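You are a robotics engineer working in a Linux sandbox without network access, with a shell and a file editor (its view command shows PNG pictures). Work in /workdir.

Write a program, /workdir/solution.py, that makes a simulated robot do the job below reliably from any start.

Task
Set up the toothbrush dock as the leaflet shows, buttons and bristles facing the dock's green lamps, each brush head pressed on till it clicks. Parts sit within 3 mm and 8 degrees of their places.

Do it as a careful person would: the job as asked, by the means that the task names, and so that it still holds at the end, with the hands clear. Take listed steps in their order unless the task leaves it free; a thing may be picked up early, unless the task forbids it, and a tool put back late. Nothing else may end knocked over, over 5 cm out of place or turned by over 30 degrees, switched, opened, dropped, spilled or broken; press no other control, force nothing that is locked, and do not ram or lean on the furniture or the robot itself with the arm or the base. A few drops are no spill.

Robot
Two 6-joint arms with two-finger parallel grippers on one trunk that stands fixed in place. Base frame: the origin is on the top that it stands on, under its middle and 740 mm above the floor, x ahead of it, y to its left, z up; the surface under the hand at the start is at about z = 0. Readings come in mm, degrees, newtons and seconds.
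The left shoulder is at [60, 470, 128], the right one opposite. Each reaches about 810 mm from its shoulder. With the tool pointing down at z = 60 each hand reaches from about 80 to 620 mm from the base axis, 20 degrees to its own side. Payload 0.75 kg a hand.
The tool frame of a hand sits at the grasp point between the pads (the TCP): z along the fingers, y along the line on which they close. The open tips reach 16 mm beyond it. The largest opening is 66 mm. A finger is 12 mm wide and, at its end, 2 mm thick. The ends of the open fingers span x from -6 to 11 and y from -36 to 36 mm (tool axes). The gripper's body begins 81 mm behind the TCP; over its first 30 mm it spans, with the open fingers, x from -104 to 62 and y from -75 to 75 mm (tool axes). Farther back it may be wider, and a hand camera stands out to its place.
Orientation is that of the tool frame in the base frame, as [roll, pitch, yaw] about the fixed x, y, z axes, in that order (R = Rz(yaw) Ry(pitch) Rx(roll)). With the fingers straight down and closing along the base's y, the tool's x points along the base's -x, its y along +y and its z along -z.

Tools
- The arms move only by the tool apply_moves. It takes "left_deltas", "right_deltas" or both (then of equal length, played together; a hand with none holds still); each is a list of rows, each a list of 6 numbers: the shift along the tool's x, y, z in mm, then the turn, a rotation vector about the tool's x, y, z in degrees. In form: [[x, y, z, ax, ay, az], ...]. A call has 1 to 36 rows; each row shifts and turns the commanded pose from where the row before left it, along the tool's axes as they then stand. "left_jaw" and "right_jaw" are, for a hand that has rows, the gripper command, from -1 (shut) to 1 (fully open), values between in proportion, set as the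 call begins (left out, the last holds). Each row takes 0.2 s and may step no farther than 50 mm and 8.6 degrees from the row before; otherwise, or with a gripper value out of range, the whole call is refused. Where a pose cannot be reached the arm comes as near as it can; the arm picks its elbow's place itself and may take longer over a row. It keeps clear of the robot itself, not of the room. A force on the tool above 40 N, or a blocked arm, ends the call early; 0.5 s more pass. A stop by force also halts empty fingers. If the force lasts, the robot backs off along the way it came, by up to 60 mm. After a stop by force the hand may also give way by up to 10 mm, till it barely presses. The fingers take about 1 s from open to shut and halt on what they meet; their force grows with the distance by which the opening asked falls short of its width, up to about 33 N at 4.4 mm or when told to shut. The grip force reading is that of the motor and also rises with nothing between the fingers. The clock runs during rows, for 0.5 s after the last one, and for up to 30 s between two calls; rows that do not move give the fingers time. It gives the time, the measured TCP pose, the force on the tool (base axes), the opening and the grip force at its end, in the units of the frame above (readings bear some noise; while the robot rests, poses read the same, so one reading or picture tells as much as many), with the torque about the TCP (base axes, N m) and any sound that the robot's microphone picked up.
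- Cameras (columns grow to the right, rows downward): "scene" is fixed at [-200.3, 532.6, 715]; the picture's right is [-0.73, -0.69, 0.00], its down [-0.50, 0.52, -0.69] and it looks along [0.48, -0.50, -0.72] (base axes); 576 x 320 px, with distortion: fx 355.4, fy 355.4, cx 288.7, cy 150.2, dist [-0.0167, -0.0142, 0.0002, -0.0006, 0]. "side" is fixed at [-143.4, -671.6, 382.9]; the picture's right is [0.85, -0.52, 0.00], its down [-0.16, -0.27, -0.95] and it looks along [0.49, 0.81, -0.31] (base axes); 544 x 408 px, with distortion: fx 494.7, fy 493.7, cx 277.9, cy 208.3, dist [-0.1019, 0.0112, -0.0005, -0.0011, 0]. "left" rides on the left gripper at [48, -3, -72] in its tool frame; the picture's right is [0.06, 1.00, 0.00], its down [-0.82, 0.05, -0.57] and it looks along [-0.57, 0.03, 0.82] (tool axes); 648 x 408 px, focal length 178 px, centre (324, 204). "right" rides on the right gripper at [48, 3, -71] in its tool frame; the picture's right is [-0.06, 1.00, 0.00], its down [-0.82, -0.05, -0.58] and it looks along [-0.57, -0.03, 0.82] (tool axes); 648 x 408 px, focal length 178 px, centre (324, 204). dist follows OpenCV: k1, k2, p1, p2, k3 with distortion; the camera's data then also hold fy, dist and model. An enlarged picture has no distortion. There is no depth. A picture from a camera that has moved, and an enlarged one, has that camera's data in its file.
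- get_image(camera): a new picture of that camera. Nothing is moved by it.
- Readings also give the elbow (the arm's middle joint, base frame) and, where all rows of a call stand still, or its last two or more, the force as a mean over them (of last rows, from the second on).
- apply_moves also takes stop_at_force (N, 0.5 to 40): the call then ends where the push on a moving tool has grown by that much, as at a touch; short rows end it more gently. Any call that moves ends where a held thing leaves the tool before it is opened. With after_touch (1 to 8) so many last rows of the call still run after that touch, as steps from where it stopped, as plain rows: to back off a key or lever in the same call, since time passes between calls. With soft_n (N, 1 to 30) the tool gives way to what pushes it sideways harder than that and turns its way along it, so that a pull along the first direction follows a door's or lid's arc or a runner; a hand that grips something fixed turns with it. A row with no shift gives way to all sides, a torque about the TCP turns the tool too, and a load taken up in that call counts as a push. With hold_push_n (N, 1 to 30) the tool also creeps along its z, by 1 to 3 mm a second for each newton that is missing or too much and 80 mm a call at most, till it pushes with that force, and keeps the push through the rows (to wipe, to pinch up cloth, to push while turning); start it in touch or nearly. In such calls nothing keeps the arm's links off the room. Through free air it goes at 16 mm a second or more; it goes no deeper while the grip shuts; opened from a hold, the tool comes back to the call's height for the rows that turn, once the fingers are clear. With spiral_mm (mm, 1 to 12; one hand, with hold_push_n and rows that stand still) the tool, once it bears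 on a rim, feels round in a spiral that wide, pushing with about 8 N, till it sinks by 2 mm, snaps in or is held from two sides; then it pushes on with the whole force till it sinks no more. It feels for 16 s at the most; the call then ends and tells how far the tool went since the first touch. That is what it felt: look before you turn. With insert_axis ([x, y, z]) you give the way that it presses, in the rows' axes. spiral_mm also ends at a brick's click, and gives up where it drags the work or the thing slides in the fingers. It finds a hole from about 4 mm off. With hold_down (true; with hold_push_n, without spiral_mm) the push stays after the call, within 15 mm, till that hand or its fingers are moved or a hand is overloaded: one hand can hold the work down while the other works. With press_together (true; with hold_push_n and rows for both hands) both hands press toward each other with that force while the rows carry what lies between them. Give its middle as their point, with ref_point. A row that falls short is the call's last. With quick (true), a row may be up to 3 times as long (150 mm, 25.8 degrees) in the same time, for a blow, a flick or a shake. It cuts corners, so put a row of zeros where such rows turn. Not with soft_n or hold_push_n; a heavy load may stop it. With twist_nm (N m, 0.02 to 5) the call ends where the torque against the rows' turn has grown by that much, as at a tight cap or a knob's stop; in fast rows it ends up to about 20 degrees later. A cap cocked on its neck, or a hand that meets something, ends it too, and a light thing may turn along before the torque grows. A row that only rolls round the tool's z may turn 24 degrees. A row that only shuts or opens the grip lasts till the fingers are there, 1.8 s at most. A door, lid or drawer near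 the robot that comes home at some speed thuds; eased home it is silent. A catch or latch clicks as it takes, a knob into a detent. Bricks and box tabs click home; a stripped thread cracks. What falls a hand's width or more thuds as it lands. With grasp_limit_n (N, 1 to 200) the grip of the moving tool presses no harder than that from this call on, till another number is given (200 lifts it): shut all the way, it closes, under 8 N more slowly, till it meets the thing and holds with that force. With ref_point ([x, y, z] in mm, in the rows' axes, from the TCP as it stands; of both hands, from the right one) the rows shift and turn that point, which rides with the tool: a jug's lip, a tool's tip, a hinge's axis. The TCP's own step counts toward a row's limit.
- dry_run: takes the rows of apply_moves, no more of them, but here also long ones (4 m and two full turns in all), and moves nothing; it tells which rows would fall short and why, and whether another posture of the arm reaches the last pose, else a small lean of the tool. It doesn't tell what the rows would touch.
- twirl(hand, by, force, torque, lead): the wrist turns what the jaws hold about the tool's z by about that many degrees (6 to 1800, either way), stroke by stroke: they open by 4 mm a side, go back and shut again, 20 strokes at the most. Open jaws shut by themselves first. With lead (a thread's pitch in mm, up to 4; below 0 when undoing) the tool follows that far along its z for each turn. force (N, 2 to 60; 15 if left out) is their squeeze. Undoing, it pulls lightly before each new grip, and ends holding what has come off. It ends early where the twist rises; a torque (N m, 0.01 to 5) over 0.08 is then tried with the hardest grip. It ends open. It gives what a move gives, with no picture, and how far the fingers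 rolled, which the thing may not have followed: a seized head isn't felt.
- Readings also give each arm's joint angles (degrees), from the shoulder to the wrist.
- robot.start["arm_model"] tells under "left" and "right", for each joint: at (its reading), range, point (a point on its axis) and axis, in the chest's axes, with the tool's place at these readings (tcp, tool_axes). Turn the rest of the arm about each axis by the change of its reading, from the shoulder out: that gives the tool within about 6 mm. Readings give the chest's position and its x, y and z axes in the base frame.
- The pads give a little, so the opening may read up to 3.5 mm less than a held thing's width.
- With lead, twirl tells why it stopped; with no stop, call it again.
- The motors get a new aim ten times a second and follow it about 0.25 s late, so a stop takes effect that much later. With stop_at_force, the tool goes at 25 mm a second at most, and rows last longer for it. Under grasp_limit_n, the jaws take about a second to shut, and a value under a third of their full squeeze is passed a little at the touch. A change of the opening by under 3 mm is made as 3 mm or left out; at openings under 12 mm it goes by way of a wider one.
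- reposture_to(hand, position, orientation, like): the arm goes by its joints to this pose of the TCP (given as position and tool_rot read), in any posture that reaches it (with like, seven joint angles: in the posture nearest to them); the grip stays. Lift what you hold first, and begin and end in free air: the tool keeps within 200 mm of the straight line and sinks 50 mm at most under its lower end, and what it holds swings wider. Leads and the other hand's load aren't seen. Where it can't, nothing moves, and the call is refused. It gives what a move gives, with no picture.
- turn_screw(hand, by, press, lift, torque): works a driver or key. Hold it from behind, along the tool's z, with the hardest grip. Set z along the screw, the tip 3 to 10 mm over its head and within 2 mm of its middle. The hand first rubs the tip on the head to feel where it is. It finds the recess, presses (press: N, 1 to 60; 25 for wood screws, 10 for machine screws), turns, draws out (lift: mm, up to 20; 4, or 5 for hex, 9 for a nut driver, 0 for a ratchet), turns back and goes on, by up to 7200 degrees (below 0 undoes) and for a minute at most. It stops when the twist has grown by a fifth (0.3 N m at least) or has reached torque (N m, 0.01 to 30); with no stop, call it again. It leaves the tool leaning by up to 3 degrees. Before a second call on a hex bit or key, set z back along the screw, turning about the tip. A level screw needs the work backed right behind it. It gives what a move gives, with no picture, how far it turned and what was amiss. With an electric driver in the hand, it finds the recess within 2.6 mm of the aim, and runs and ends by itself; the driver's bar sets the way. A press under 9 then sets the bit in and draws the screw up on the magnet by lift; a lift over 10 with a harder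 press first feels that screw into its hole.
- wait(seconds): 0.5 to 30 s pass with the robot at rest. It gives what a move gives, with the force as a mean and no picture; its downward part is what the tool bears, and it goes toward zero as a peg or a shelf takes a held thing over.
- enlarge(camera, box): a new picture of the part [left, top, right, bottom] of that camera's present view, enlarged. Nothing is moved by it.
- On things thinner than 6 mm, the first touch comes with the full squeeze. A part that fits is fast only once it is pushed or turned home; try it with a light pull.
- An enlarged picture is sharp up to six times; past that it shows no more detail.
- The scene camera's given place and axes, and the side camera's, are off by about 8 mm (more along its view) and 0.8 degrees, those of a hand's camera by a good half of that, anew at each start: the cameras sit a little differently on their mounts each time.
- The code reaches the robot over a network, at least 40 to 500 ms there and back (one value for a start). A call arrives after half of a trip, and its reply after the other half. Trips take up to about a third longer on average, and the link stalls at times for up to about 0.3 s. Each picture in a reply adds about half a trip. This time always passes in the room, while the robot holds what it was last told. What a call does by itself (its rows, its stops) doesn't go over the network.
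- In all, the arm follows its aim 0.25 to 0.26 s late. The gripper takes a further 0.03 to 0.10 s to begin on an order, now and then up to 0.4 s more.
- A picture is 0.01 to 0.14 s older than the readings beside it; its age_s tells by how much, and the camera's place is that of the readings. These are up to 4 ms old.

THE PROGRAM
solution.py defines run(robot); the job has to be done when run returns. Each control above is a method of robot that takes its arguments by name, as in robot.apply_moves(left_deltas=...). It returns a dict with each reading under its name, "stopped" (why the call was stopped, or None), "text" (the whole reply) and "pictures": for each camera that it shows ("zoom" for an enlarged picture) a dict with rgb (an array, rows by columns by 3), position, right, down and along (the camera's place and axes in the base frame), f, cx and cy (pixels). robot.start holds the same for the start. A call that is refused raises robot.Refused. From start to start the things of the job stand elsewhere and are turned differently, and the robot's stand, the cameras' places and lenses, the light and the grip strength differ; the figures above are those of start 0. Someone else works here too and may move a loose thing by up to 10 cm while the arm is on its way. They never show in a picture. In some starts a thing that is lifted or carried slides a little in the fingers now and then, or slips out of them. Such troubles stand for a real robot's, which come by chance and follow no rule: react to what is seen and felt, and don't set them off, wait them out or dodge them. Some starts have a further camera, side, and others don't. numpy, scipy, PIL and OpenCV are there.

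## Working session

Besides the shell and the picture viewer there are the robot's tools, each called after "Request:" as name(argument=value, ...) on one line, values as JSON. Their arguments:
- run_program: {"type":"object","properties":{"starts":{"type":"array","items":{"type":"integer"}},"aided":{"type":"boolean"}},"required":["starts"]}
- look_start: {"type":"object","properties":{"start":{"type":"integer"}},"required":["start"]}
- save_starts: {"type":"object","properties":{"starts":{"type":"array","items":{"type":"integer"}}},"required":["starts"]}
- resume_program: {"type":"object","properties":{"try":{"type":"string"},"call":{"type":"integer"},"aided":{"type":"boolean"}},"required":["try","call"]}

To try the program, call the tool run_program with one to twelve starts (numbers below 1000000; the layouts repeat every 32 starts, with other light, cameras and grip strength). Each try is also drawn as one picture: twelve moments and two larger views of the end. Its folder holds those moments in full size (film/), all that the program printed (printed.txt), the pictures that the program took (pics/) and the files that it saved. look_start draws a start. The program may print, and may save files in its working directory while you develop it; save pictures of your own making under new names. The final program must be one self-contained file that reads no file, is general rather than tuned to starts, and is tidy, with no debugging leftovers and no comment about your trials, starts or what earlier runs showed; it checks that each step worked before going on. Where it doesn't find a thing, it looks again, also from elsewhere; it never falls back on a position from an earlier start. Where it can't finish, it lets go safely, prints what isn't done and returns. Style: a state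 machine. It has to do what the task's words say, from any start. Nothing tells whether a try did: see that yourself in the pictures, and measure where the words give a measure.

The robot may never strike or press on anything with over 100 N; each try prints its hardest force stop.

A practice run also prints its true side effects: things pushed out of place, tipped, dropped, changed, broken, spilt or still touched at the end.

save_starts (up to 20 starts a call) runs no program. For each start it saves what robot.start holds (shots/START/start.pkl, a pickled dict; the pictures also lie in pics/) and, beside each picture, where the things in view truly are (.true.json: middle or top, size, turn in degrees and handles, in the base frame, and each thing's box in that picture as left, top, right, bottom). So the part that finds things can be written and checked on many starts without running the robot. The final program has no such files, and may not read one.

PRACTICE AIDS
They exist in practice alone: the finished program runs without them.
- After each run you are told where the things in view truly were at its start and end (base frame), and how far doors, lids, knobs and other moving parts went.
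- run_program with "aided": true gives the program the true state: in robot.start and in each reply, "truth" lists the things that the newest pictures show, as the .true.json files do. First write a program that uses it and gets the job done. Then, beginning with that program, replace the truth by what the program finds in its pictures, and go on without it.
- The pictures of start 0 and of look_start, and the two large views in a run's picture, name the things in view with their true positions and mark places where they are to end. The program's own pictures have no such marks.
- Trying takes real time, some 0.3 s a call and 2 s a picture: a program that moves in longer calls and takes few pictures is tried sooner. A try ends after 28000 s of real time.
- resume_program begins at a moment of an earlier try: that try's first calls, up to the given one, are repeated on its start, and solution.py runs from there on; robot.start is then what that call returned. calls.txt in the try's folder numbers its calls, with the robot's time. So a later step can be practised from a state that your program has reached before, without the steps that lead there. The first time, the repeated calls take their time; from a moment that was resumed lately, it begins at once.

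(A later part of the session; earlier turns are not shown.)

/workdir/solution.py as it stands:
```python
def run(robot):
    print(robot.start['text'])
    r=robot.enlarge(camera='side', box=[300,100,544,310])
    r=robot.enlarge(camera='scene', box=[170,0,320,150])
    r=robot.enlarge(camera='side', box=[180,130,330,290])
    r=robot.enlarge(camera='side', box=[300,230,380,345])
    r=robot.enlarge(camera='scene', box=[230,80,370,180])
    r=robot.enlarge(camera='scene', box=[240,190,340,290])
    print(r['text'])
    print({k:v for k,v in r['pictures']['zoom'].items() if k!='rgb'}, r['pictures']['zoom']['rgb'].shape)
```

View /tmp/a.png

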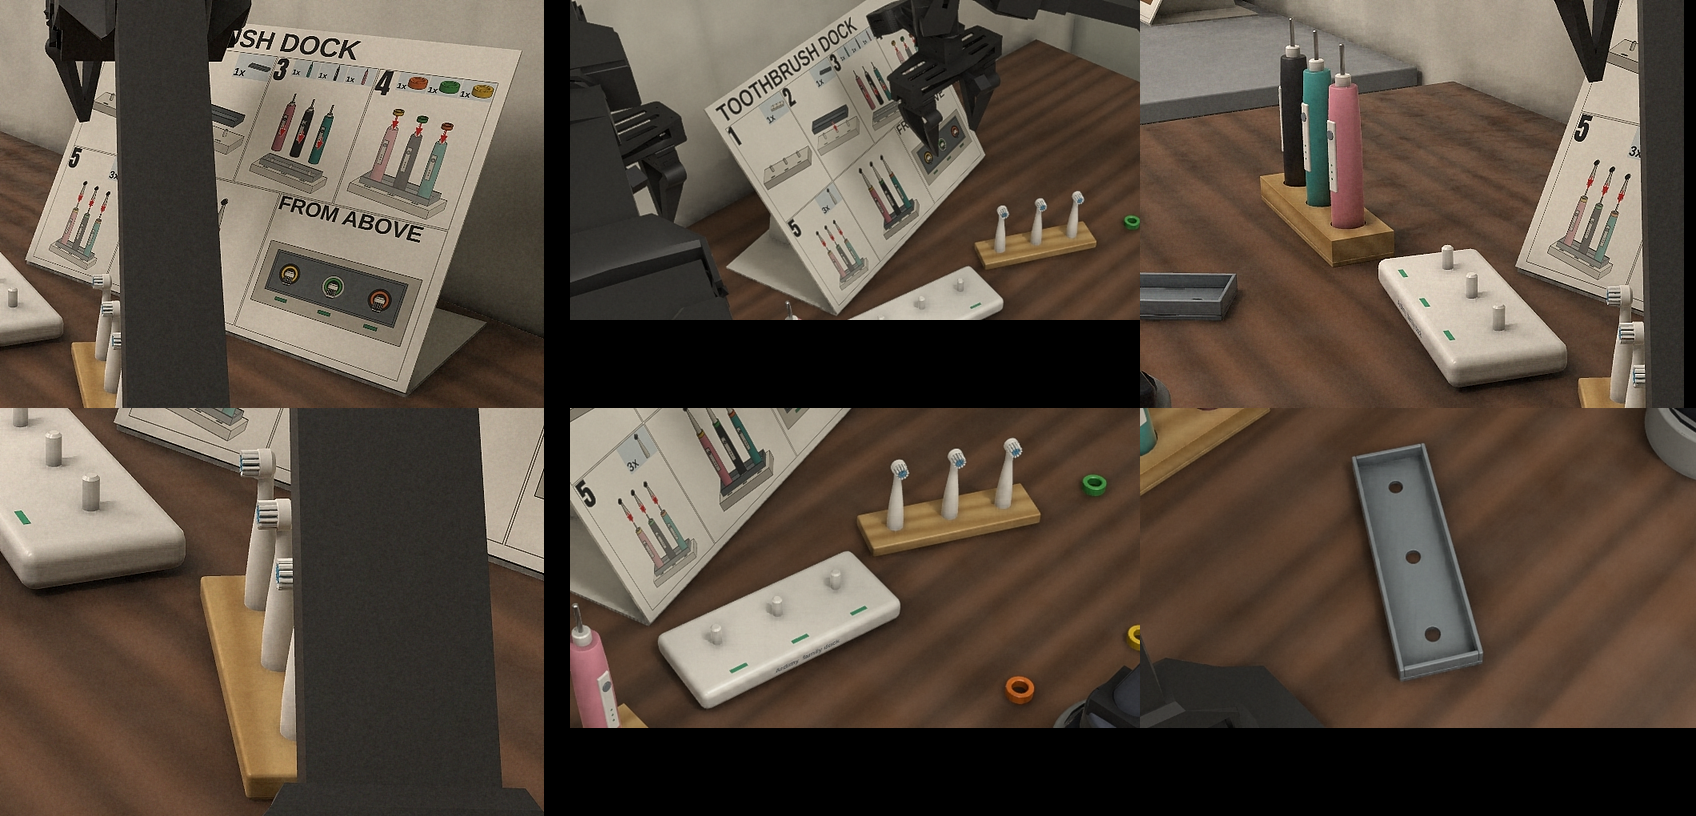

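View /workdir/runs/003_start0/film.png

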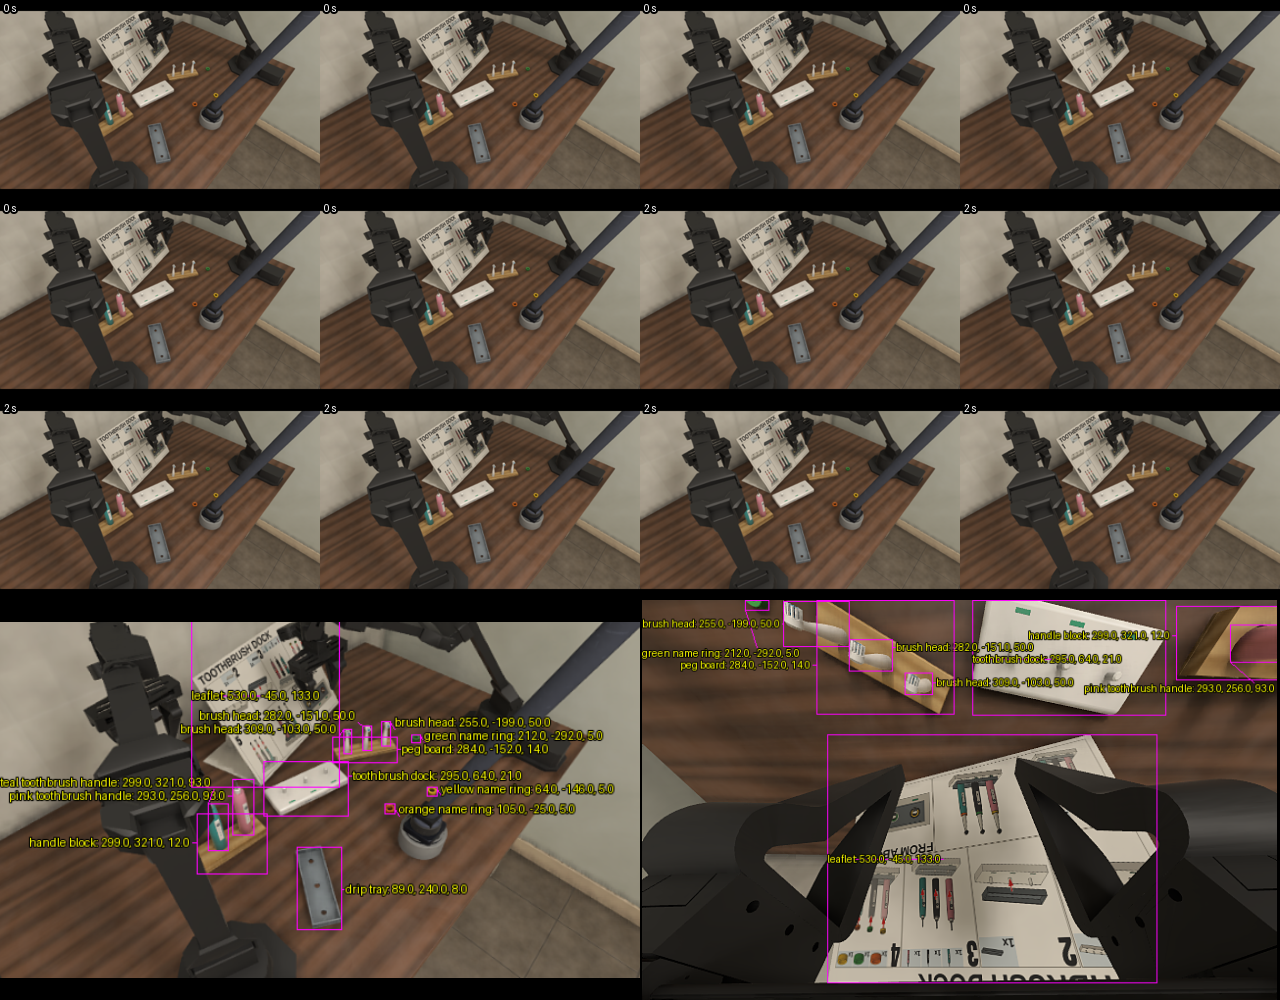

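```bash
cd /workdir; python3 -c "
from PIL import Image, ImageDraw
import glob,os
for k in range(2):
    W=Image.new('RGB',(576*4,320*4))
    for i in range(16):
        im=Image.open(f'shots/{i+16*k}/pics/000_scene.png').convert('RGB'); ImageDraw.Draw(im).text((5,5),str(i+16*k),fill='red')
        W.paste(im,((i%4)*576,(i//4)*320))
    W.save(f'/tmp/s{k}.png')
"
python3 - <<'E'
import json,glob,pickle
for i in range(32):
    th={}
    for f in glob.glob(f'/workdir/shots/{i}/pics/*.true.json'):
        for t in json.load(open(f))['things']:
            th[(t['name'],tuple(t['centre']))]=t
    s=pickle.load(open(f'/workdir/shots/{i}/start.pkl','rb'))
    print(i, list(s['pictures']), s['left_position'], s['right_position'], s['pictures']['scene']['position'],s['pictures']['scene']['rgb'].shape, s['pictures']['left']['rgb'].shape,s['pictures']['left']['f'])
    print('   ', '; '.join(f"{k[0].replace('toothbrush ','').replace('name ','')} {int(t['centre'][0])},{int(t['centre'][1])},{int(t['centre'][2])}/{int(t['yaw'])}" for k,t in sorted(th.items())))
E
```

```text
0 ['scene', 'right', 'left', 'side'] [392.7, 346.2, 267.4] [349.8, -45.5, 216.5] [-200.3  532.6  715. ] (320, 576, 3) (408, 648, 3) 178.4
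    black handle 305,386,93/-117; brush head 255,-199,50/-120; brush head 282,-151,50/-120; brush head 309,-103,50/-120; drip tray 89,240,8/147; green ring 212,-292,5/86; handle block 299,321,12/-95; leaflet 530,-45,133/-76; orange ring 105,-25,5/-150; peg board 284,-152,14/-120; pink handle 293,256,93/-81; teal handle 299,321,93/-87; dock 295,64,21/-103; yellow ring 64,-146,5/52
1 ['scene', 'right', 'left', 'side'] [364.2, 392.4, 249.5] [289.1, -2.2, 216.7] [ 496.3 -580.7  607.2] (320, 576, 3) (408, 648, 3) 178.4
    black handle 406,449,93/-127; brush head 277,-78,50/-90; brush head 278,-188,50/-90; brush head 278,-133,50/-90; drip tray 56,225,8/126; green ring 223,-79,5/-164; handle block 389,386,12/-105; leaflet 503,17,133/-97; orange ring 272,-251,5/-157; peg board 279,-133,14/-90; pink handle 371,323,93/-91; teal handle 389,386,93/-97; dock 246,70,21/93; yellow ring 61,54,5/-63
2 ['scene', 'right', 'left', 'side'] [277.7, 357.9, 295.2] [289.3, 4.6, 219.3] [  70.  -473.6  811.2] (320, 576, 3) (408, 648, 3) 178.4
    black handle 253,368,93/-151; brush head 279,-232,50/-130; brush head 315,-189,50/-130; brush head 350,-147,50/-130; drip tray 391,349,8/-89; green ring 115,-51,5/19; handle block 212,318,12/-129; leaflet 571,102,133/-88; orange ring 116,56,5/-103; peg board 316,-191,14/-130; pink handle 171,267,93/-115; teal handle 212,318,93/-121; dock 154,142,21/177; yellow ring 212,6,5/-156
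3 ['scene', 'right', 'left', 'side'] [318.5, 416.9, 342.2] [395.2, -469.8, 203.2] [-256.1 -549.9  903.6] (320, 576, 3) (408, 648, 3) 178.4
    black handle 254,400,93/-133; brush head 193,-246,50/-90; brush head 193,-191,50/-90; brush head 193,-136,50/-90; drip tray 11,271,8/-168; green ring -80,76,5/158; handle block 231,339,12/-111; orange ring 1,-159,5/128; peg board 195,-191,14/-90; pink handle 208,278,93/-97; teal handle 231,339,93/-103; dock 181,71,21/14; yellow ring -144,-42,5/60
4 ['scene', 'right', 'left', 'side'] [334.4, 386.5, 331.6] [395.1, -470.9, 203.2] [-233.8 -492.4  830. ] (320, 576, 3) (408, 648, 3) 178.4
    black handle 283,418,93/-133; brush head 285,-239,50/-119; brush head 312,-191,50/-119; brush head 339,-143,50/-119; drip tray 100,141,8/-46; green ring 208,-225,5/75; handle block 260,357,12/-111; leaflet 560,96,133/-91; orange ring 195,-38,5/86; peg board 314,-192,14/-119; pink handle 237,296,93/-97; teal handle 260,357,93/-103; dock 324,74,21/155; yellow ring 160,-152,5/-171
5 ['scene', 'right', 'left', 'side'] [315.4, 373.4, 337.2] [395.5, -470.5, 203.6] [-425.2 -623.3 1052. ] (320, 576, 3) (408, 648, 3) 178.4
    black handle 472,442,93/-115; brush head 429,-27,50/-83; brush head 435,-81,50/-83; brush head 442,-136,50/-83; drip tray 210,330,8/138; green ring 442,-247,5/-142; handle block 468,377,12/-93; orange ring 366,-46,5/-106; peg board 437,-81,14/-83; pink handle 465,313,93/-79; teal handle 468,377,93/-85; dock 269,96,21/66; yellow ring 293,-273,5/-176
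6 ['scene', 'right', 'left', 'side'] [326.6, 131.7, 217.6] [332.1, -117.9, 217.5] [321.  707.1 657.9] (320, 576, 3) (408, 648, 3) 178.4
    black handle 487,220,93/-101; brush head 433,-105,50/-59; brush head 461,-152,50/-59; brush head 489,-199,50/-59; drip tray 249,272,8/-95; green ring 177,-230,5/160; handle block 500,156,12/-79; leaflet 675,14,133/-92; orange ring 283,-123,5/34; peg board 463,-151,14/-59; pink handle 512,92,93/-65; teal handle 500,156,93/-71; dock 256,3,21/16; yellow ring 159,-168,5/-117
7 ['scene', 'right', 'left', 'side'] [278.2, 312.9, 333.3] [395.2, -470.0, 203.1] [-221.7  561.5 1219. ] (320, 576, 3) (408, 648, 3) 178.4
    black handle 381,485,93/-101; brush head 330,-83,50/-85; brush head 335,-137,50/-85; brush head 339,-192,50/-85; drip tray 157,138,8/138; green ring 414,-297,5/58; handle block 393,421,12/-79; leaflet 640,200,133/-88; orange ring 490,-231,5/-38; peg board 337,-137,14/-85; pink handle 405,358,93/-65; teal handle 393,421,93/-71; dock 389,145,21/44; yellow ring 300,14,5/113
8 ['scene', 'right', 'left', 'side'] [335.5, 467.7, 273.3] [395.6, -470.2, 203.3] [-175.6 -419.4  926.6] (320, 576, 3) (408, 648, 3) 178.4
    black handle 376,488,93/-121; brush head 296,-119,50/-82; brush head 304,-174,50/-82; brush head 312,-228,50/-82; drip tray 198,412,8/75; green ring 154,-14,5/-56; handle block 366,424,12/-99; leaflet 560,135,133/-88; orange ring 363,58,5/23; peg board 306,-173,14/-82; pink handle 356,360,93/-85; teal handle 366,424,93/-91; dock 234,188,21/-154; yellow ring 417,-68,5/10
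9 ['scene', 'right', 'left', 'side'] [304.0, 408.6, 290.9] [396.5, -469.3, 285.0] [-519.7  930.1  824.8] (320, 576, 3) (408, 648, 3) 178.4
    black handle 259,514,93/-143; brush head 395,-165,50/-93; brush head 398,-110,50/-93; brush head 401,-55,50/-93; drip tray 191,251,8/-20; green ring 234,-224,5/119; handle block 225,458,12/-121; leaflet 599,264,133/-93; orange ring 449,29,5/-147; pink handle 192,402,93/-107; teal handle 226,457,93/-112; dock 280,88,21/-163; yellow ring 389,-245,5/-45
10 ['scene', 'right', 'left', 'side'] [304.0, 181.2, 292.2] [333.8, -112.6, 217.7] [ 596.9 -459.4  761.2] (320, 576, 3) (408, 648, 3) 178.4
    black handle 439,379,93/-124; brush head 386,-69,50/-87; brush head 389,-124,50/-87; brush head 391,-179,50/-87; drip tray 358,85,8/-121; green ring 216,-244,5/-14; handle block 425,316,12/-102; leaflet 593,-34,133/-93; orange ring 296,-163,5/91; peg board 391,-123,14/-87; pink handle 411,252,93/-88; teal handle 425,316,93/-94; dock 127,-212,21/-83; yellow ring 217,-175,5/-28
11 ['scene', 'right', 'left', 'side'] [360.6, 466.7, 313.7] [288.5, -1.6, 216.3] [670.9 720.4 694.4] (320, 576, 3) (408, 648, 3) 178.4
    black handle 453,472,93/-127; brush head 340,-156,50/-107; brush head 356,-104,50/-107; brush head 373,-51,50/-107; drip tray 226,398,8/-158; green ring 407,-262,5/-85; handle block 437,409,12/-105; leaflet 592,57,133/-82; orange ring 230,-96,5/0; peg board 358,-104,14/-107; pink handle 421,346,93/-91; teal handle 437,409,93/-97; dock 354,120,21/102; yellow ring 242,46,5/-36
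12 ['scene', 'right', 'left', 'side'] [326.8, 132.1, 218.0] [317.9, -153.1, 217.8] [-238.7 -521.1  701.4] (320, 576, 3) (408, 648, 3) 178.4
    black handle 357,218,93/-104; brush head 231,-218,50/-95; brush head 237,-164,50/-95; brush head 242,-109,50/-95; drip tray 74,175,8/169; green ring 279,89,5/65; handle block 366,153,12/-82; leaflet 547,44,133/-91; orange ring 136,-275,5/-174; peg board 239,-164,14/-95; pink handle 375,89,93/-68; teal handle 366,153,93/-74; dock 139,-116,21/-95; yellow ring 412,-16,5/-175
13 ['scene', 'right', 'left', 'side'] [336.6, 247.7, 263.2] [280.2, -71.1, 273.1] [ 580.8 -601.8  720.4] (320, 576, 3) (408, 648, 3) 178.4
    black handle 417,317,93/-87; brush head 504,-153,50/-90; brush head 504,-98,50/-90; brush head 504,-43,50/-90; drip tray 352,526,8/-15; green ring 422,122,5/-45; handle block 445,258,12/-65; leaflet 662,67,133/-89; orange ring 409,-87,5/67; peg board 506,-98,14/-90; pink handle 473,199,93/-51; teal handle 445,258,93/-57; dock 226,-66,21/-53; yellow ring 575,-236,5/92
14 ['scene', 'right', 'left', 'side'] [287.0, 388.2, 267.7] [395.5, -470.2, 203.2] [-390.5  477.7  703. ] (320, 576, 3) (408, 648, 3) 178.4
    black handle 413,409,93/-136; brush head 249,-94,50/-86; brush head 253,-149,50/-86; brush head 257,-204,50/-86; drip tray 226,358,8/-68; green ring 365,50,5/-96; handle block 386,350,12/-114; leaflet 590,138,133/-85; orange ring 360,2,5/-59; peg board 255,-149,14/-86; pink handle 360,290,93/-100; teal handle 386,350,93/-106; dock 173,139,21/128; yellow ring 415,125,5/113
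15 ['scene', 'right', 'left', 'side'] [336.0, 248.6, 256.1] [284.0, -50.6, 253.4] [ 630.2 -495.9  768.9] (320, 576, 3) (408, 648, 3) 178.4
    black handle 508,232,93/-122; brush head 287,-119,50/-83; brush head 294,-174,50/-83; brush head 301,-228,50/-83; drip tray 397,287,8/82; green ring 403,-230,5/80; handle block 497,168,12/-100; leaflet 672,-70,133/-88; orange ring 425,-6,5/-107; peg board 296,-174,14/-83; pink handle 486,104,93/-86; teal handle 497,168,93/-92; dock 186,90,21/13; yellow ring 181,-218,5/-108
16 ['scene', 'right', 'left', 'side'] [330.5, 121.5, 217.3] [338.1, -99.2, 217.6] [-86.5 -29.  650.1] (320, 576, 3) (408, 648, 3) 178.4
    black handle 391,218,93/-140; brush head 480,-181,50/-70; brush head 499,-233,50/-70; brush head 517,-285,50/-70; drip tray 190,-148,8/-19; green ring 337,-51,5/133; handle block 360,160,12/-118; leaflet 671,-139,133/-91; orange ring 206,-405,5/128; peg board 501,-232,14/-70; pink handle 329,103,93/-104; teal handle 360,160,93/-110; dock 505,56,21/90; yellow ring 304,-311,5/120
17 ['scene', 'right', 'left', 'side'] [318.7, 432.2, 295.1] [289.3, 0.1, 216.5] [-359.5 -550.1  617.7] (320, 576, 3) (408, 648, 3) 178.4
    black handle 225,390,93/-77; brush head 242,-243,50/-97; brush head 249,-188,50/-97; brush head 255,-134,50/-97; drip tray -102,254,8/-151; green ring 69,-271,5/-16; handle block 262,337,12/-55; leaflet 472,92,133/-91; orange ring 185,-43,5/-167; peg board 250,-188,14/-97; pink handle 299,283,93/-41; teal handle 262,337,93/-47; dock 110,126,21/-178; yellow ring -37,-207,5/-47
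18 ['scene', 'right', 'left', 'side'] [390.3, 311.5, 240.3] [288.9, 1.5, 216.3] [-442.5 -621.9 1453.4] (320, 576, 3) (408, 648, 3) 178.4
    black handle 353,339,93/-106; brush head 171,-134,50/-82; brush head 178,-188,50/-82; brush head 186,-243,50/-82; drip tray 15,205,8/-32; green ring 275,-120,5/55; handle block 360,274,12/-84; leaflet 537,17,133/-91; orange ring 341,102,5/132; peg board 180,-188,14/-82; pink handle 367,209,93/-70; teal handle 360,274,93/-76; dock 222,119,21/-89; yellow ring 60,-53,5/87
19 ['scene', 'right', 'left', 'side'] [324.7, 718.4, 207.2] [326.7, -133.1, 217.8] [-212.4  746.3  891.4] (320, 576, 3) (408, 648, 3) 178.4
    black handle 464,215,93/-112; brush head 497,-324,50/-96; brush head 503,-269,50/-96; brush head 509,-215,50/-96; drip tray 200,257,8/102; green ring 299,-277,5/-163; handle block 464,150,12/-90; leaflet 676,-20,133/-89; orange ring 413,6,5/-112; peg board 505,-270,14/-96; pink handle 464,85,93/-76; teal handle 464,150,93/-82; dock 227,47,21/29; yellow ring 453,-149,5/100
20 ['scene', 'right', 'left', 'side'] [360.6, 475.9, 330.4] [406.5, -577.3, 207.9] [-582.1  996.5 1292.2] (320, 576, 3) (408, 648, 3) 178.4
    black handle 427,476,93/-132; brush head 464,-157,50/-95; brush head 469,-102,50/-95; brush head 474,-48,50/-95; drip tray 222,404,8/-132; green ring 365,27,5/-90; handle block 404,415,12/-110; orange ring 276,30,5/11; pink handle 382,354,93/-96; teal handle 404,415,93/-102; dock 365,177,21/-21; yellow ring 143,9,5/-139
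21 ['scene', 'right', 'left', 'side'] [384.2, 463.8, 266.6] [288.8, -16.0, 216.8] [-227.1 -397.7  615.2] (320, 576, 3) (408, 648, 3) 178.4
    black handle 357,387,93/-146; brush head 334,-47,50/-85; brush head 339,-101,50/-85; brush head 343,-156,50/-85; drip tray 73,240,8/-28; green ring 135,70,5/-31; handle block 321,333,12/-124; leaflet 514,100,133/-90; orange ring 170,-95,5/-150; peg board 341,-101,14/-85; pink handle 284,279,93/-110; teal handle 321,333,93/-116; dock 292,87,21/-179; yellow ring 107,8,5/-6
22 ['scene', 'right', 'left', 'side'] [397.5, 417.0, 241.0] [287.9, -17.4, 216.6] [-54.7 603.9 853.3] (320, 576, 3) (408, 648, 3) 178.4
    black handle 392,273,93/-99; brush head 256,-194,50/-113; brush head 277,-143,50/-113; brush head 298,-93,50/-113; drip tray 276,421,8/-123; green ring 130,-5,5/-154; handle block 407,210,12/-77; leaflet 607,88,133/-96; orange ring 440,11,5/99; peg board 278,-144,14/-113; pink handle 422,147,93/-63; teal handle 407,210,93/-69; dock 125,156,21/-179; yellow ring 442,-100,5/170
23 ['scene', 'right', 'left', 'side'] [279.3, 70.6, 266.6] [280.6, -759.0, 234.8] [-375.   296.1  783.5] (320, 576, 3) (408, 648, 3) 178.4
    black handle 424,112,93/-103; brush head 486,-361,50/-103; brush head 498,-307,50/-103; brush head 510,-254,50/-103; drip tray 161,226,8/96; green ring 292,-180,5/-33; handle block 434,48,12/-81; leaflet 621,18,133/-81; orange ring 458,-156,5/45; pink handle 444,-16,93/-67; teal handle 434,48,93/-73; dock 236,2,21/-58; yellow ring 58,-275,5/-76
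24 ['scene', 'right', 'left', 'side'] [376.1, 379.0, 302.6] [289.3, -3.0, 216.4] [ 549.3 -500.4  822.7] (320, 576, 3) (408, 648, 3) 178.4
    black handle 444,429,93/-98; brush head 279,-112,50/-69; brush head 299,-163,50/-69; brush head 319,-214,50/-69; drip tray 245,376,8/-44; green ring 187,-256,5/-73; handle block 459,366,12/-76; leaflet 655,156,133/-83; orange ring 498,-271,5/-154; peg board 301,-162,14/-69; pink handle 475,303,93/-62; teal handle 459,366,93/-68; dock 299,146,21/-125; yellow ring 389,-64,5/141
25 ['scene', 'right', 'left', 'side'] [357.5, 480.5, 293.8] [395.4, -469.4, 203.5] [-336.3 -509.1  816.4] (320, 576, 3) (408, 648, 3) 178.4
    black handle 276,415,93/-82; brush head 154,-102,50/-72; brush head 171,-154,50/-72; brush head 188,-207,50/-72; drip tray -10,246,8/109; green ring 409,-209,5/-96; handle block 308,358,12/-60; leaflet 550,158,133/-90; orange ring 295,-23,5/167; peg board 173,-154,14/-72; pink handle 340,302,93/-46; teal handle 308,358,93/-52; dock 166,84,21/75; yellow ring 71,-90,5/-170
26 ['scene', 'right', 'left', 'side'] [356.4, 474.4, 251.2] [288.4, -7.4, 216.4] [-436.4 -484.9  806.9] (320, 576, 3) (408, 648, 3) 178.4
    black handle 451,484,93/-111; brush head 291,-164,50/-128; brush head 325,-121,50/-128; brush head 358,-77,50/-128; drip tray 241,369,8/120; green ring 197,-13,5/-162; handle block 452,419,12/-89; leaflet 584,62,133/-92; orange ring 170,147,5/-146; peg board 326,-122,14/-128; pink handle 454,354,93/-75; teal handle 452,419,93/-81; dock 344,154,21/138; yellow ring 136,-57,5/-154
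27 ['scene', 'right', 'left', 'side'] [289.2, 302.1, 303.9] [395.4, -470.9, 203.2] [-204.1 -484.1  915.3] (320, 576, 3) (408, 648, 3) 178.4
    black handle 371,478,93/-115; brush head 303,-185,50/-96; brush head 309,-130,50/-96; brush head 315,-76,50/-96; drip tray 154,220,8/-155; green ring 217,-250,5/50; handle block 367,413,12/-93; leaflet 498,39,133/-82; orange ring 263,-273,5/102; peg board 311,-130,14/-96; pink handle 363,348,93/-79; teal handle 367,413,93/-85; dock 237,59,21/-173; yellow ring -28,-248,5/176
28 ['scene', 'right', 'left', 'side'] [286.6, 208.2, 289.5] [349.5, -49.2, 216.4] [-252.6  624.8 1112.6] (320, 576, 3) (408, 648, 3) 178.4
    black handle 470,306,93/-102; brush head 298,-106,50/-77; brush head 310,-160,50/-77; brush head 323,-213,50/-77; drip tray 296,397,8/47; green ring 433,109,5/173; handle block 481,242,12/-80; leaflet 660,38,133/-87; orange ring 103,-61,5/123; peg board 312,-159,14/-77; pink handle 491,178,93/-66; teal handle 481,242,93/-72; dock 272,106,21/67; yellow ring 486,-82,5/-111
29 ['scene', 'right', 'left', 'side'] [312.9, 485.2, 243.2] [288.3, 7.6, 216.2] [-737.2  920.4 1145. ] (320, 576, 3) (408, 648, 3) 178.4
    black handle 309,479,93/-140; brush head 267,-133,50/-81; brush head 275,-188,50/-81; brush head 284,-242,50/-81; drip tray 152,44,8/126; green ring 316,-37,5/-114; handle block 278,421,12/-118; leaflet 559,123,133/-86; orange ring 150,-179,5/-131; peg board 277,-188,14/-81; pink handle 248,364,93/-104; teal handle 278,421,93/-110; dock 342,126,21/-65; yellow ring 397,-150,5/53
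30 ['scene', 'right', 'left', 'side'] [326.7, 300.6, 337.5] [395.6, -470.4, 203.1] [  30.7 -521.1  953.5] (320, 576, 3) (408, 648, 3) 178.4
    black handle 476,399,93/-101; brush head 429,-133,50/-115; brush head 452,-83,50/-115; brush head 476,-33,50/-115; drip tray 225,448,8/79; green ring 248,-25,5/-117; handle block 489,336,12/-79; leaflet 653,132,133/-91; orange ring 588,-155,5/-179; peg board 454,-84,14/-115; pink handle 502,272,93/-65; teal handle 489,336,93/-71; dock 180,195,21/-63; yellow ring 315,-86,5/97
31 ['scene', 'right', 'left', 'side'] [307.1, 368.6, 312.2] [395.7, -469.4, 203.5] [-347.  -561.  1139.4] (320, 576, 3) (408, 648, 3) 178.4
    black handle 401,410,93/-139; brush head 269,-36,50/-62; brush head 294,-84,50/-62; brush head 320,-133,50/-62; drip tray 183,251,8/75; green ring 132,130,5/-18; handle block 371,352,12/-117; leaflet 606,153,133/-94; orange ring 464,-161,5/-124; peg board 296,-83,14/-62; pink handle 342,294,93/-103; teal handle 371,352,93/-109; dock 342,122,21/93; yellow ring 449,140,5/163
```

View /tmp/s0.png

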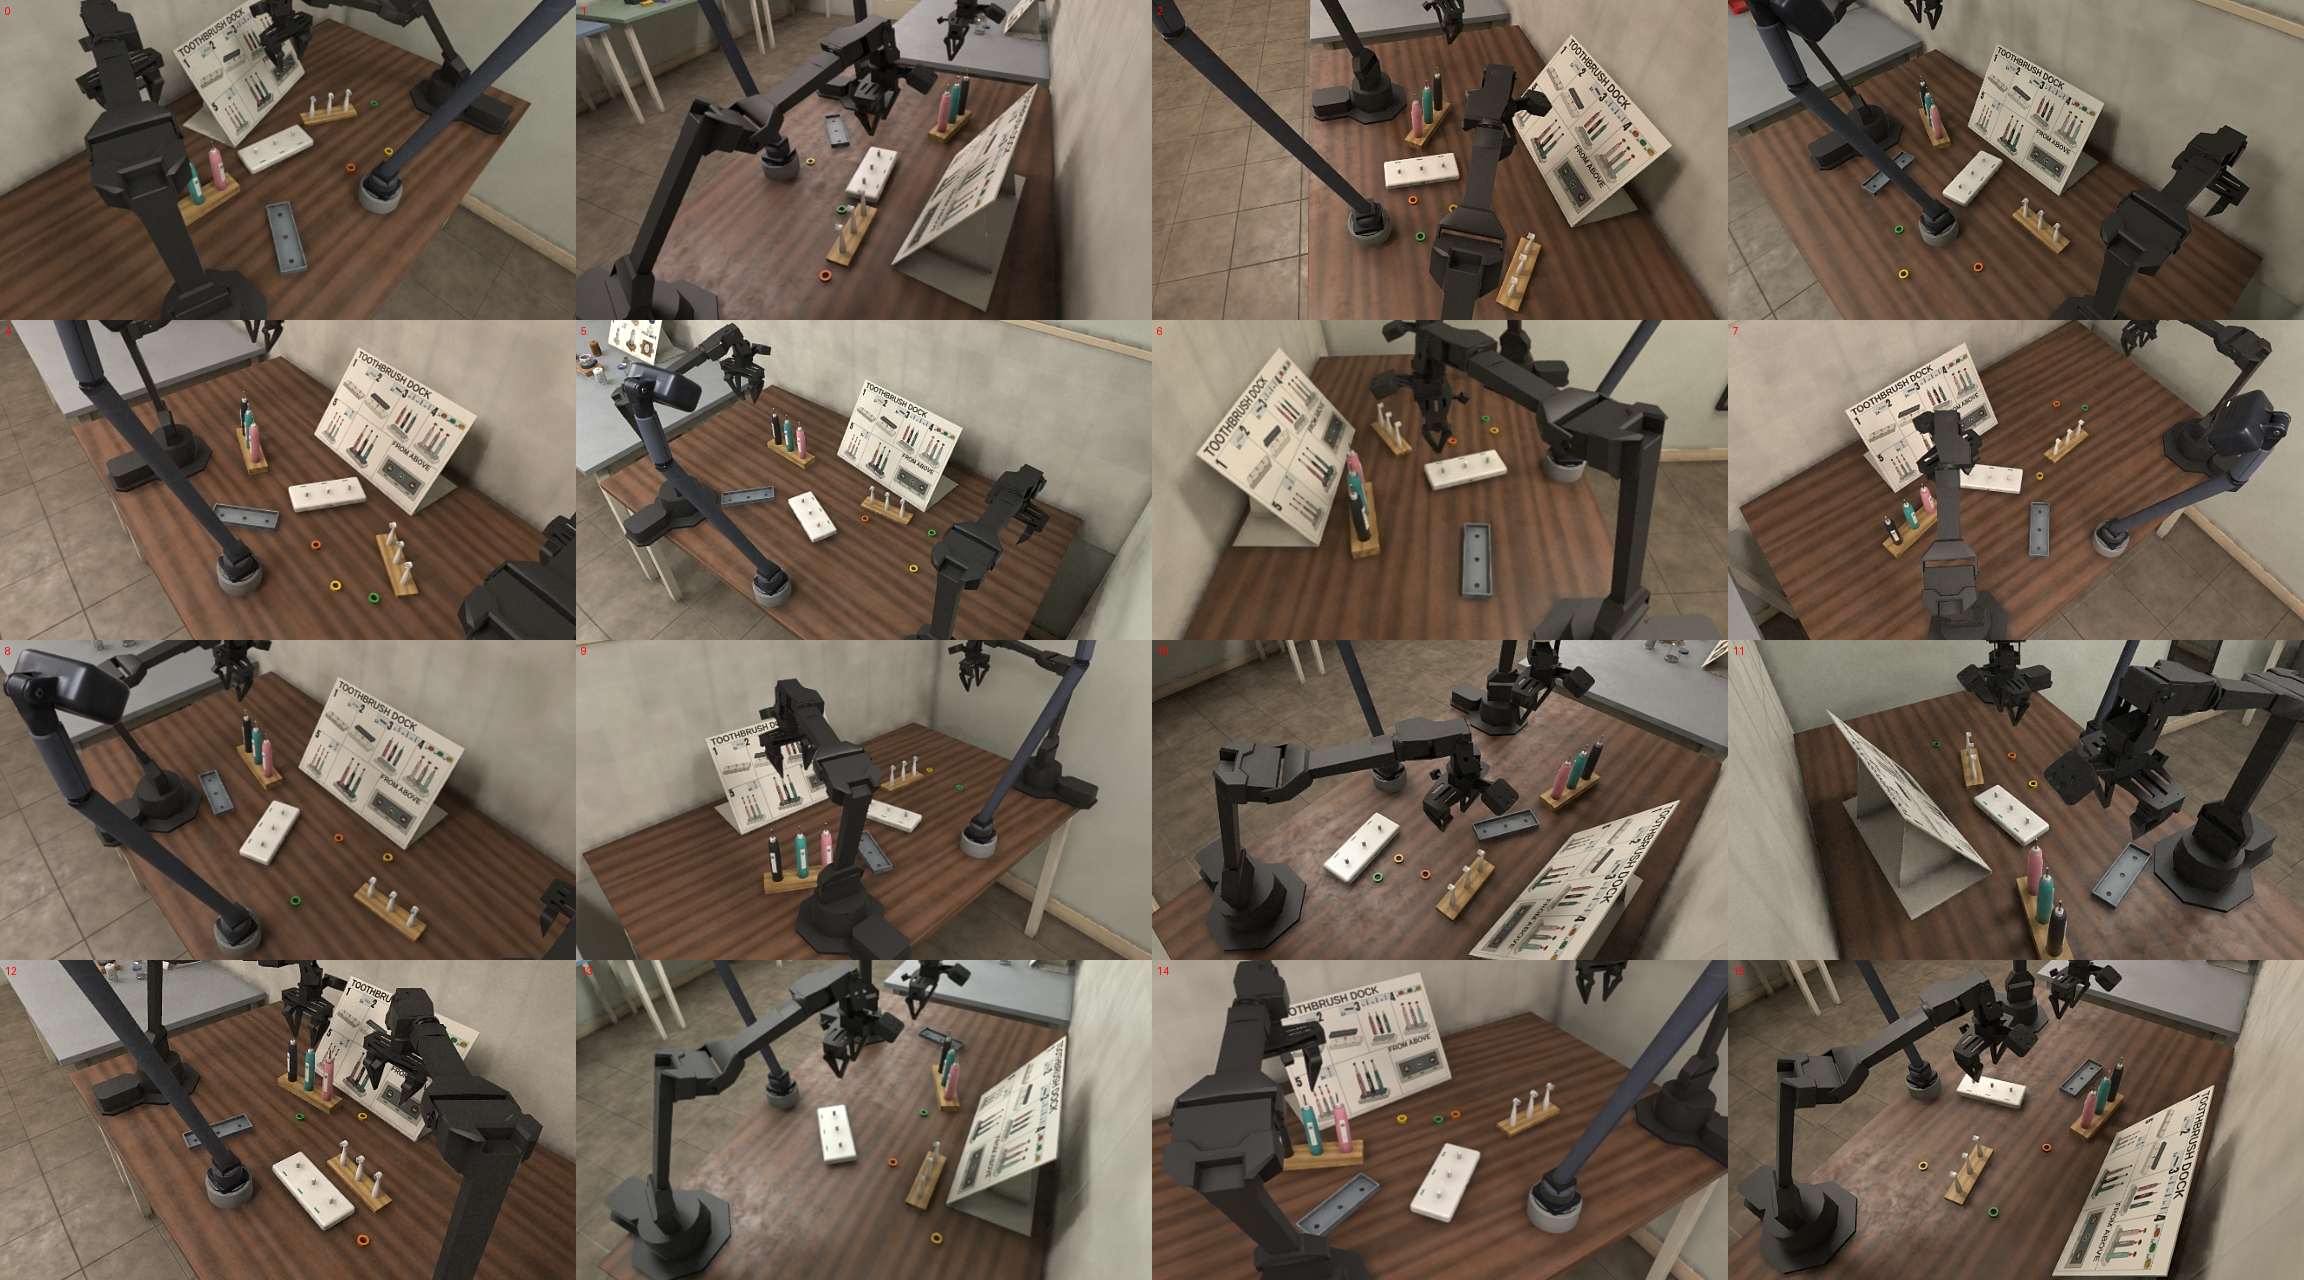

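View /tmp/s1.png

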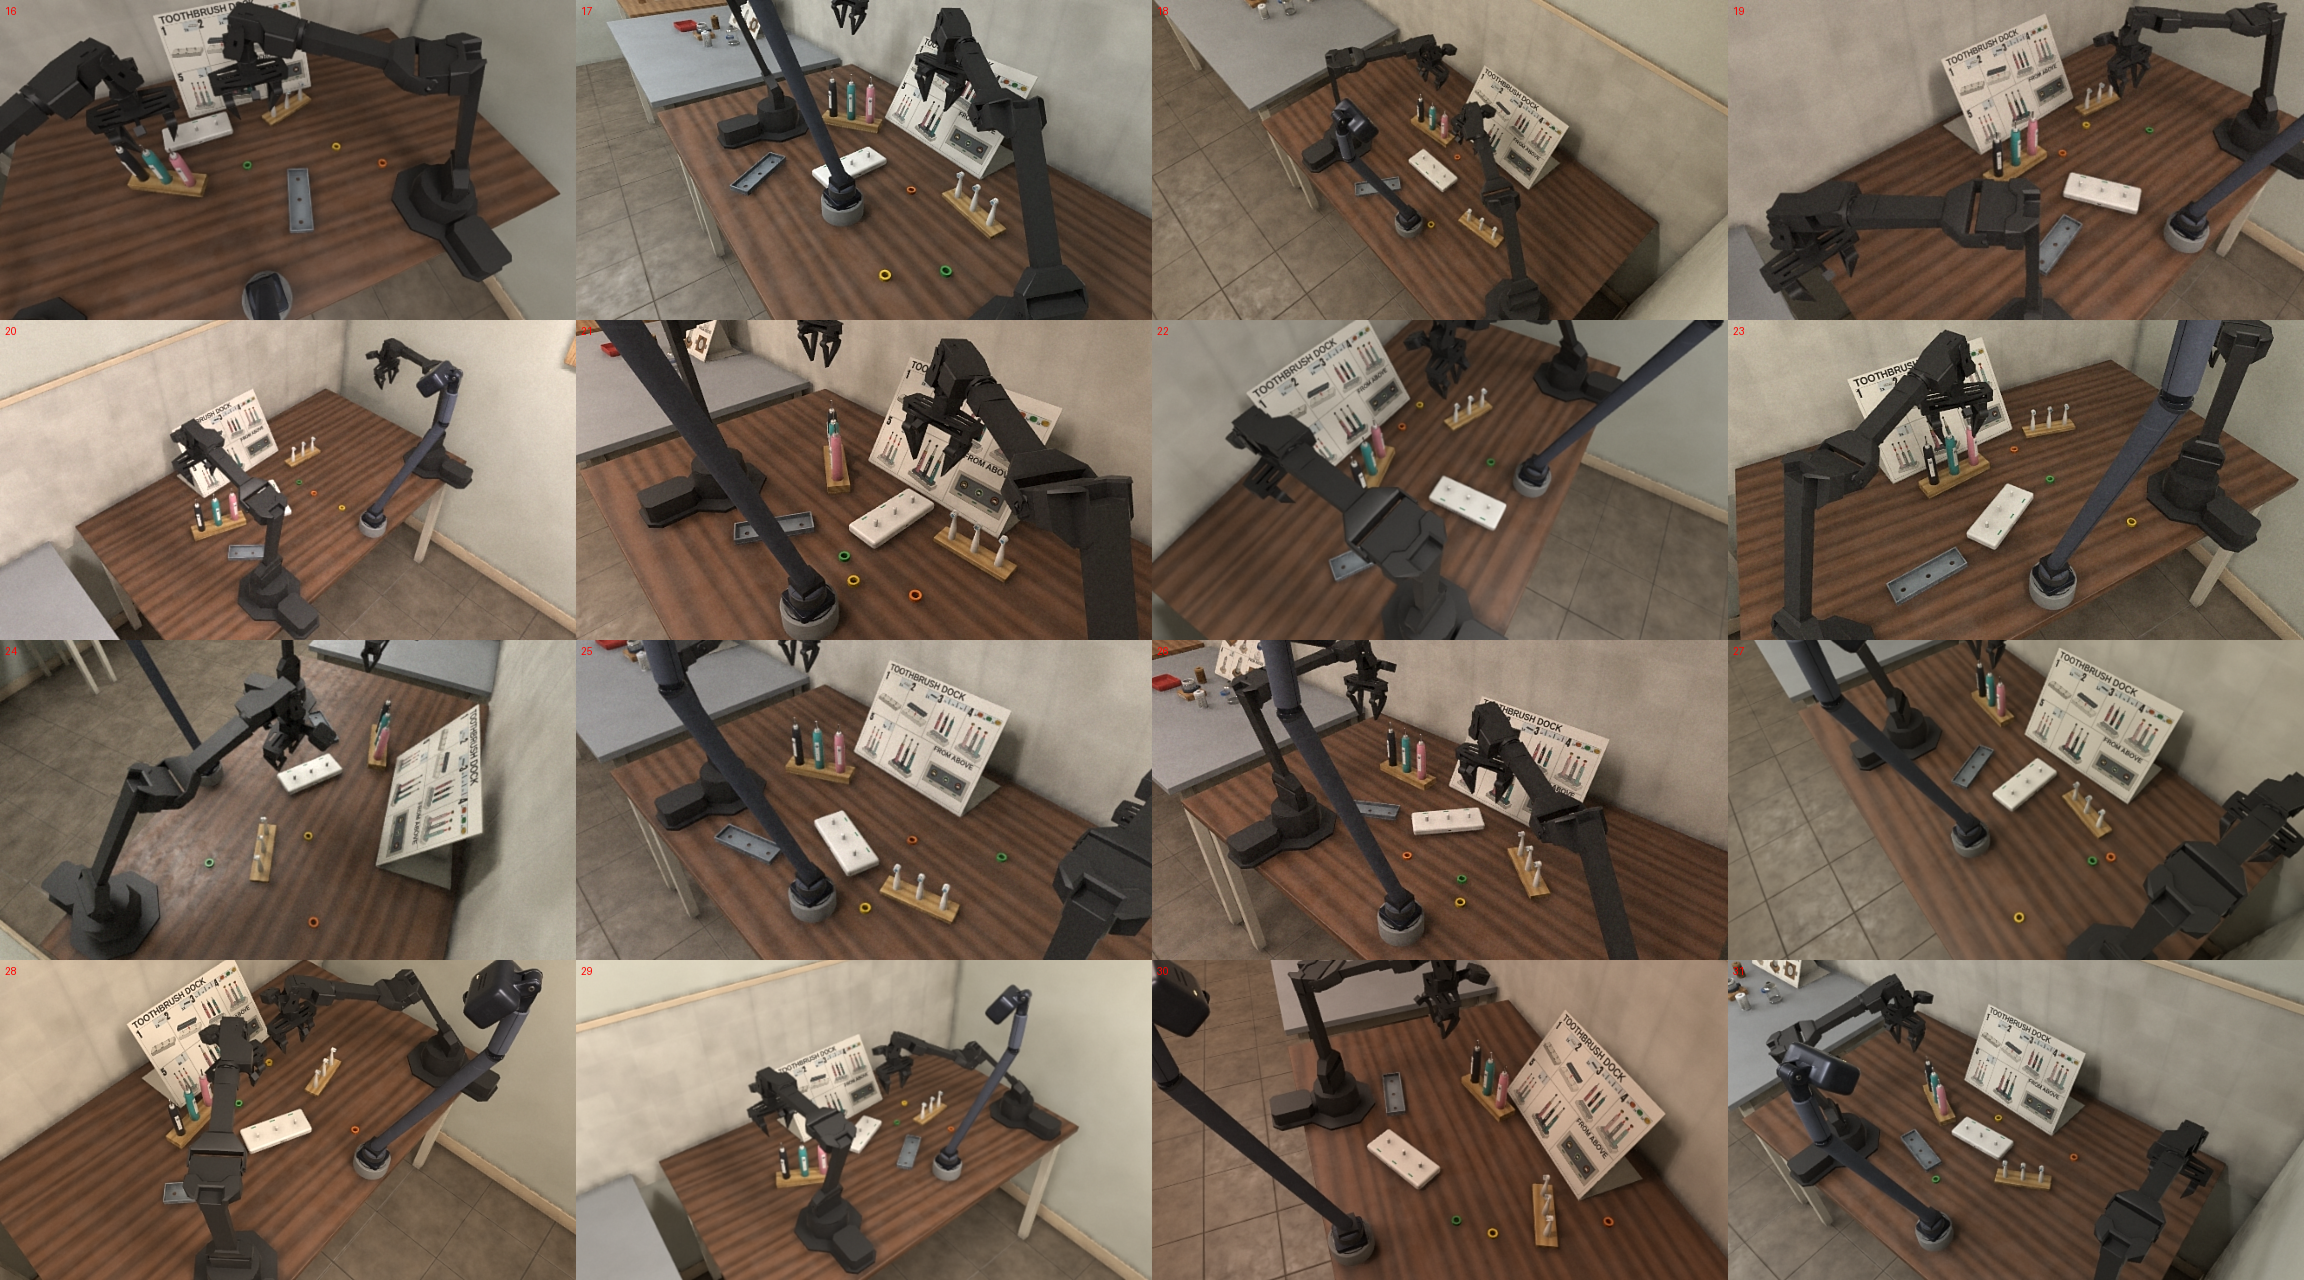

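```bash
cd /workdir; cat > solution.py <<'E'
import numpy as np
def run(robot):
    print(robot.start.keys())
    tr=robot.start['truth']
    print(type(tr), tr if not isinstance(tr,dict) else tr.keys())
    import json
    things = tr['things'] if isinstance(tr,dict) and 'things' in tr else tr
    L=[t for t in things if t['name']=='leaflet']
    if not L: return
    c=np.array(L[0]['centre'])
    for cam in ('scene','side'):
        p=robot.start['pictures'][cam]
        y=np.radians(L[0]['yaw']); ax=np.array([np.cos(y),np.sin(y),0]); ay=np.array([-np.sin(y),np.cos(y),0])
        pts=np.array([c+ax*a+ay*b+[0,0,d] for a,b,d in [(-210,-96,-133),(210,-96,-133),(-210,50,133),(210,50,133)]])
        d=pts-p['position']; u=p['cx']+p['f']*(d@p['right'])/(d@p['along']); v=p['cy']+p['f']*(d@p['down'])/(d@p['along'])
        h,w=p['rgb'].shape[:2]
        b=[int(max(0,u.min())),int(max(0,v.min())),int(min(w,u.max())),int(min(h,v.max()))]
        try: robot.enlarge(camera=cam,box=b)
        except Exception as e: print(e)
E
```

```text
(no output)
```

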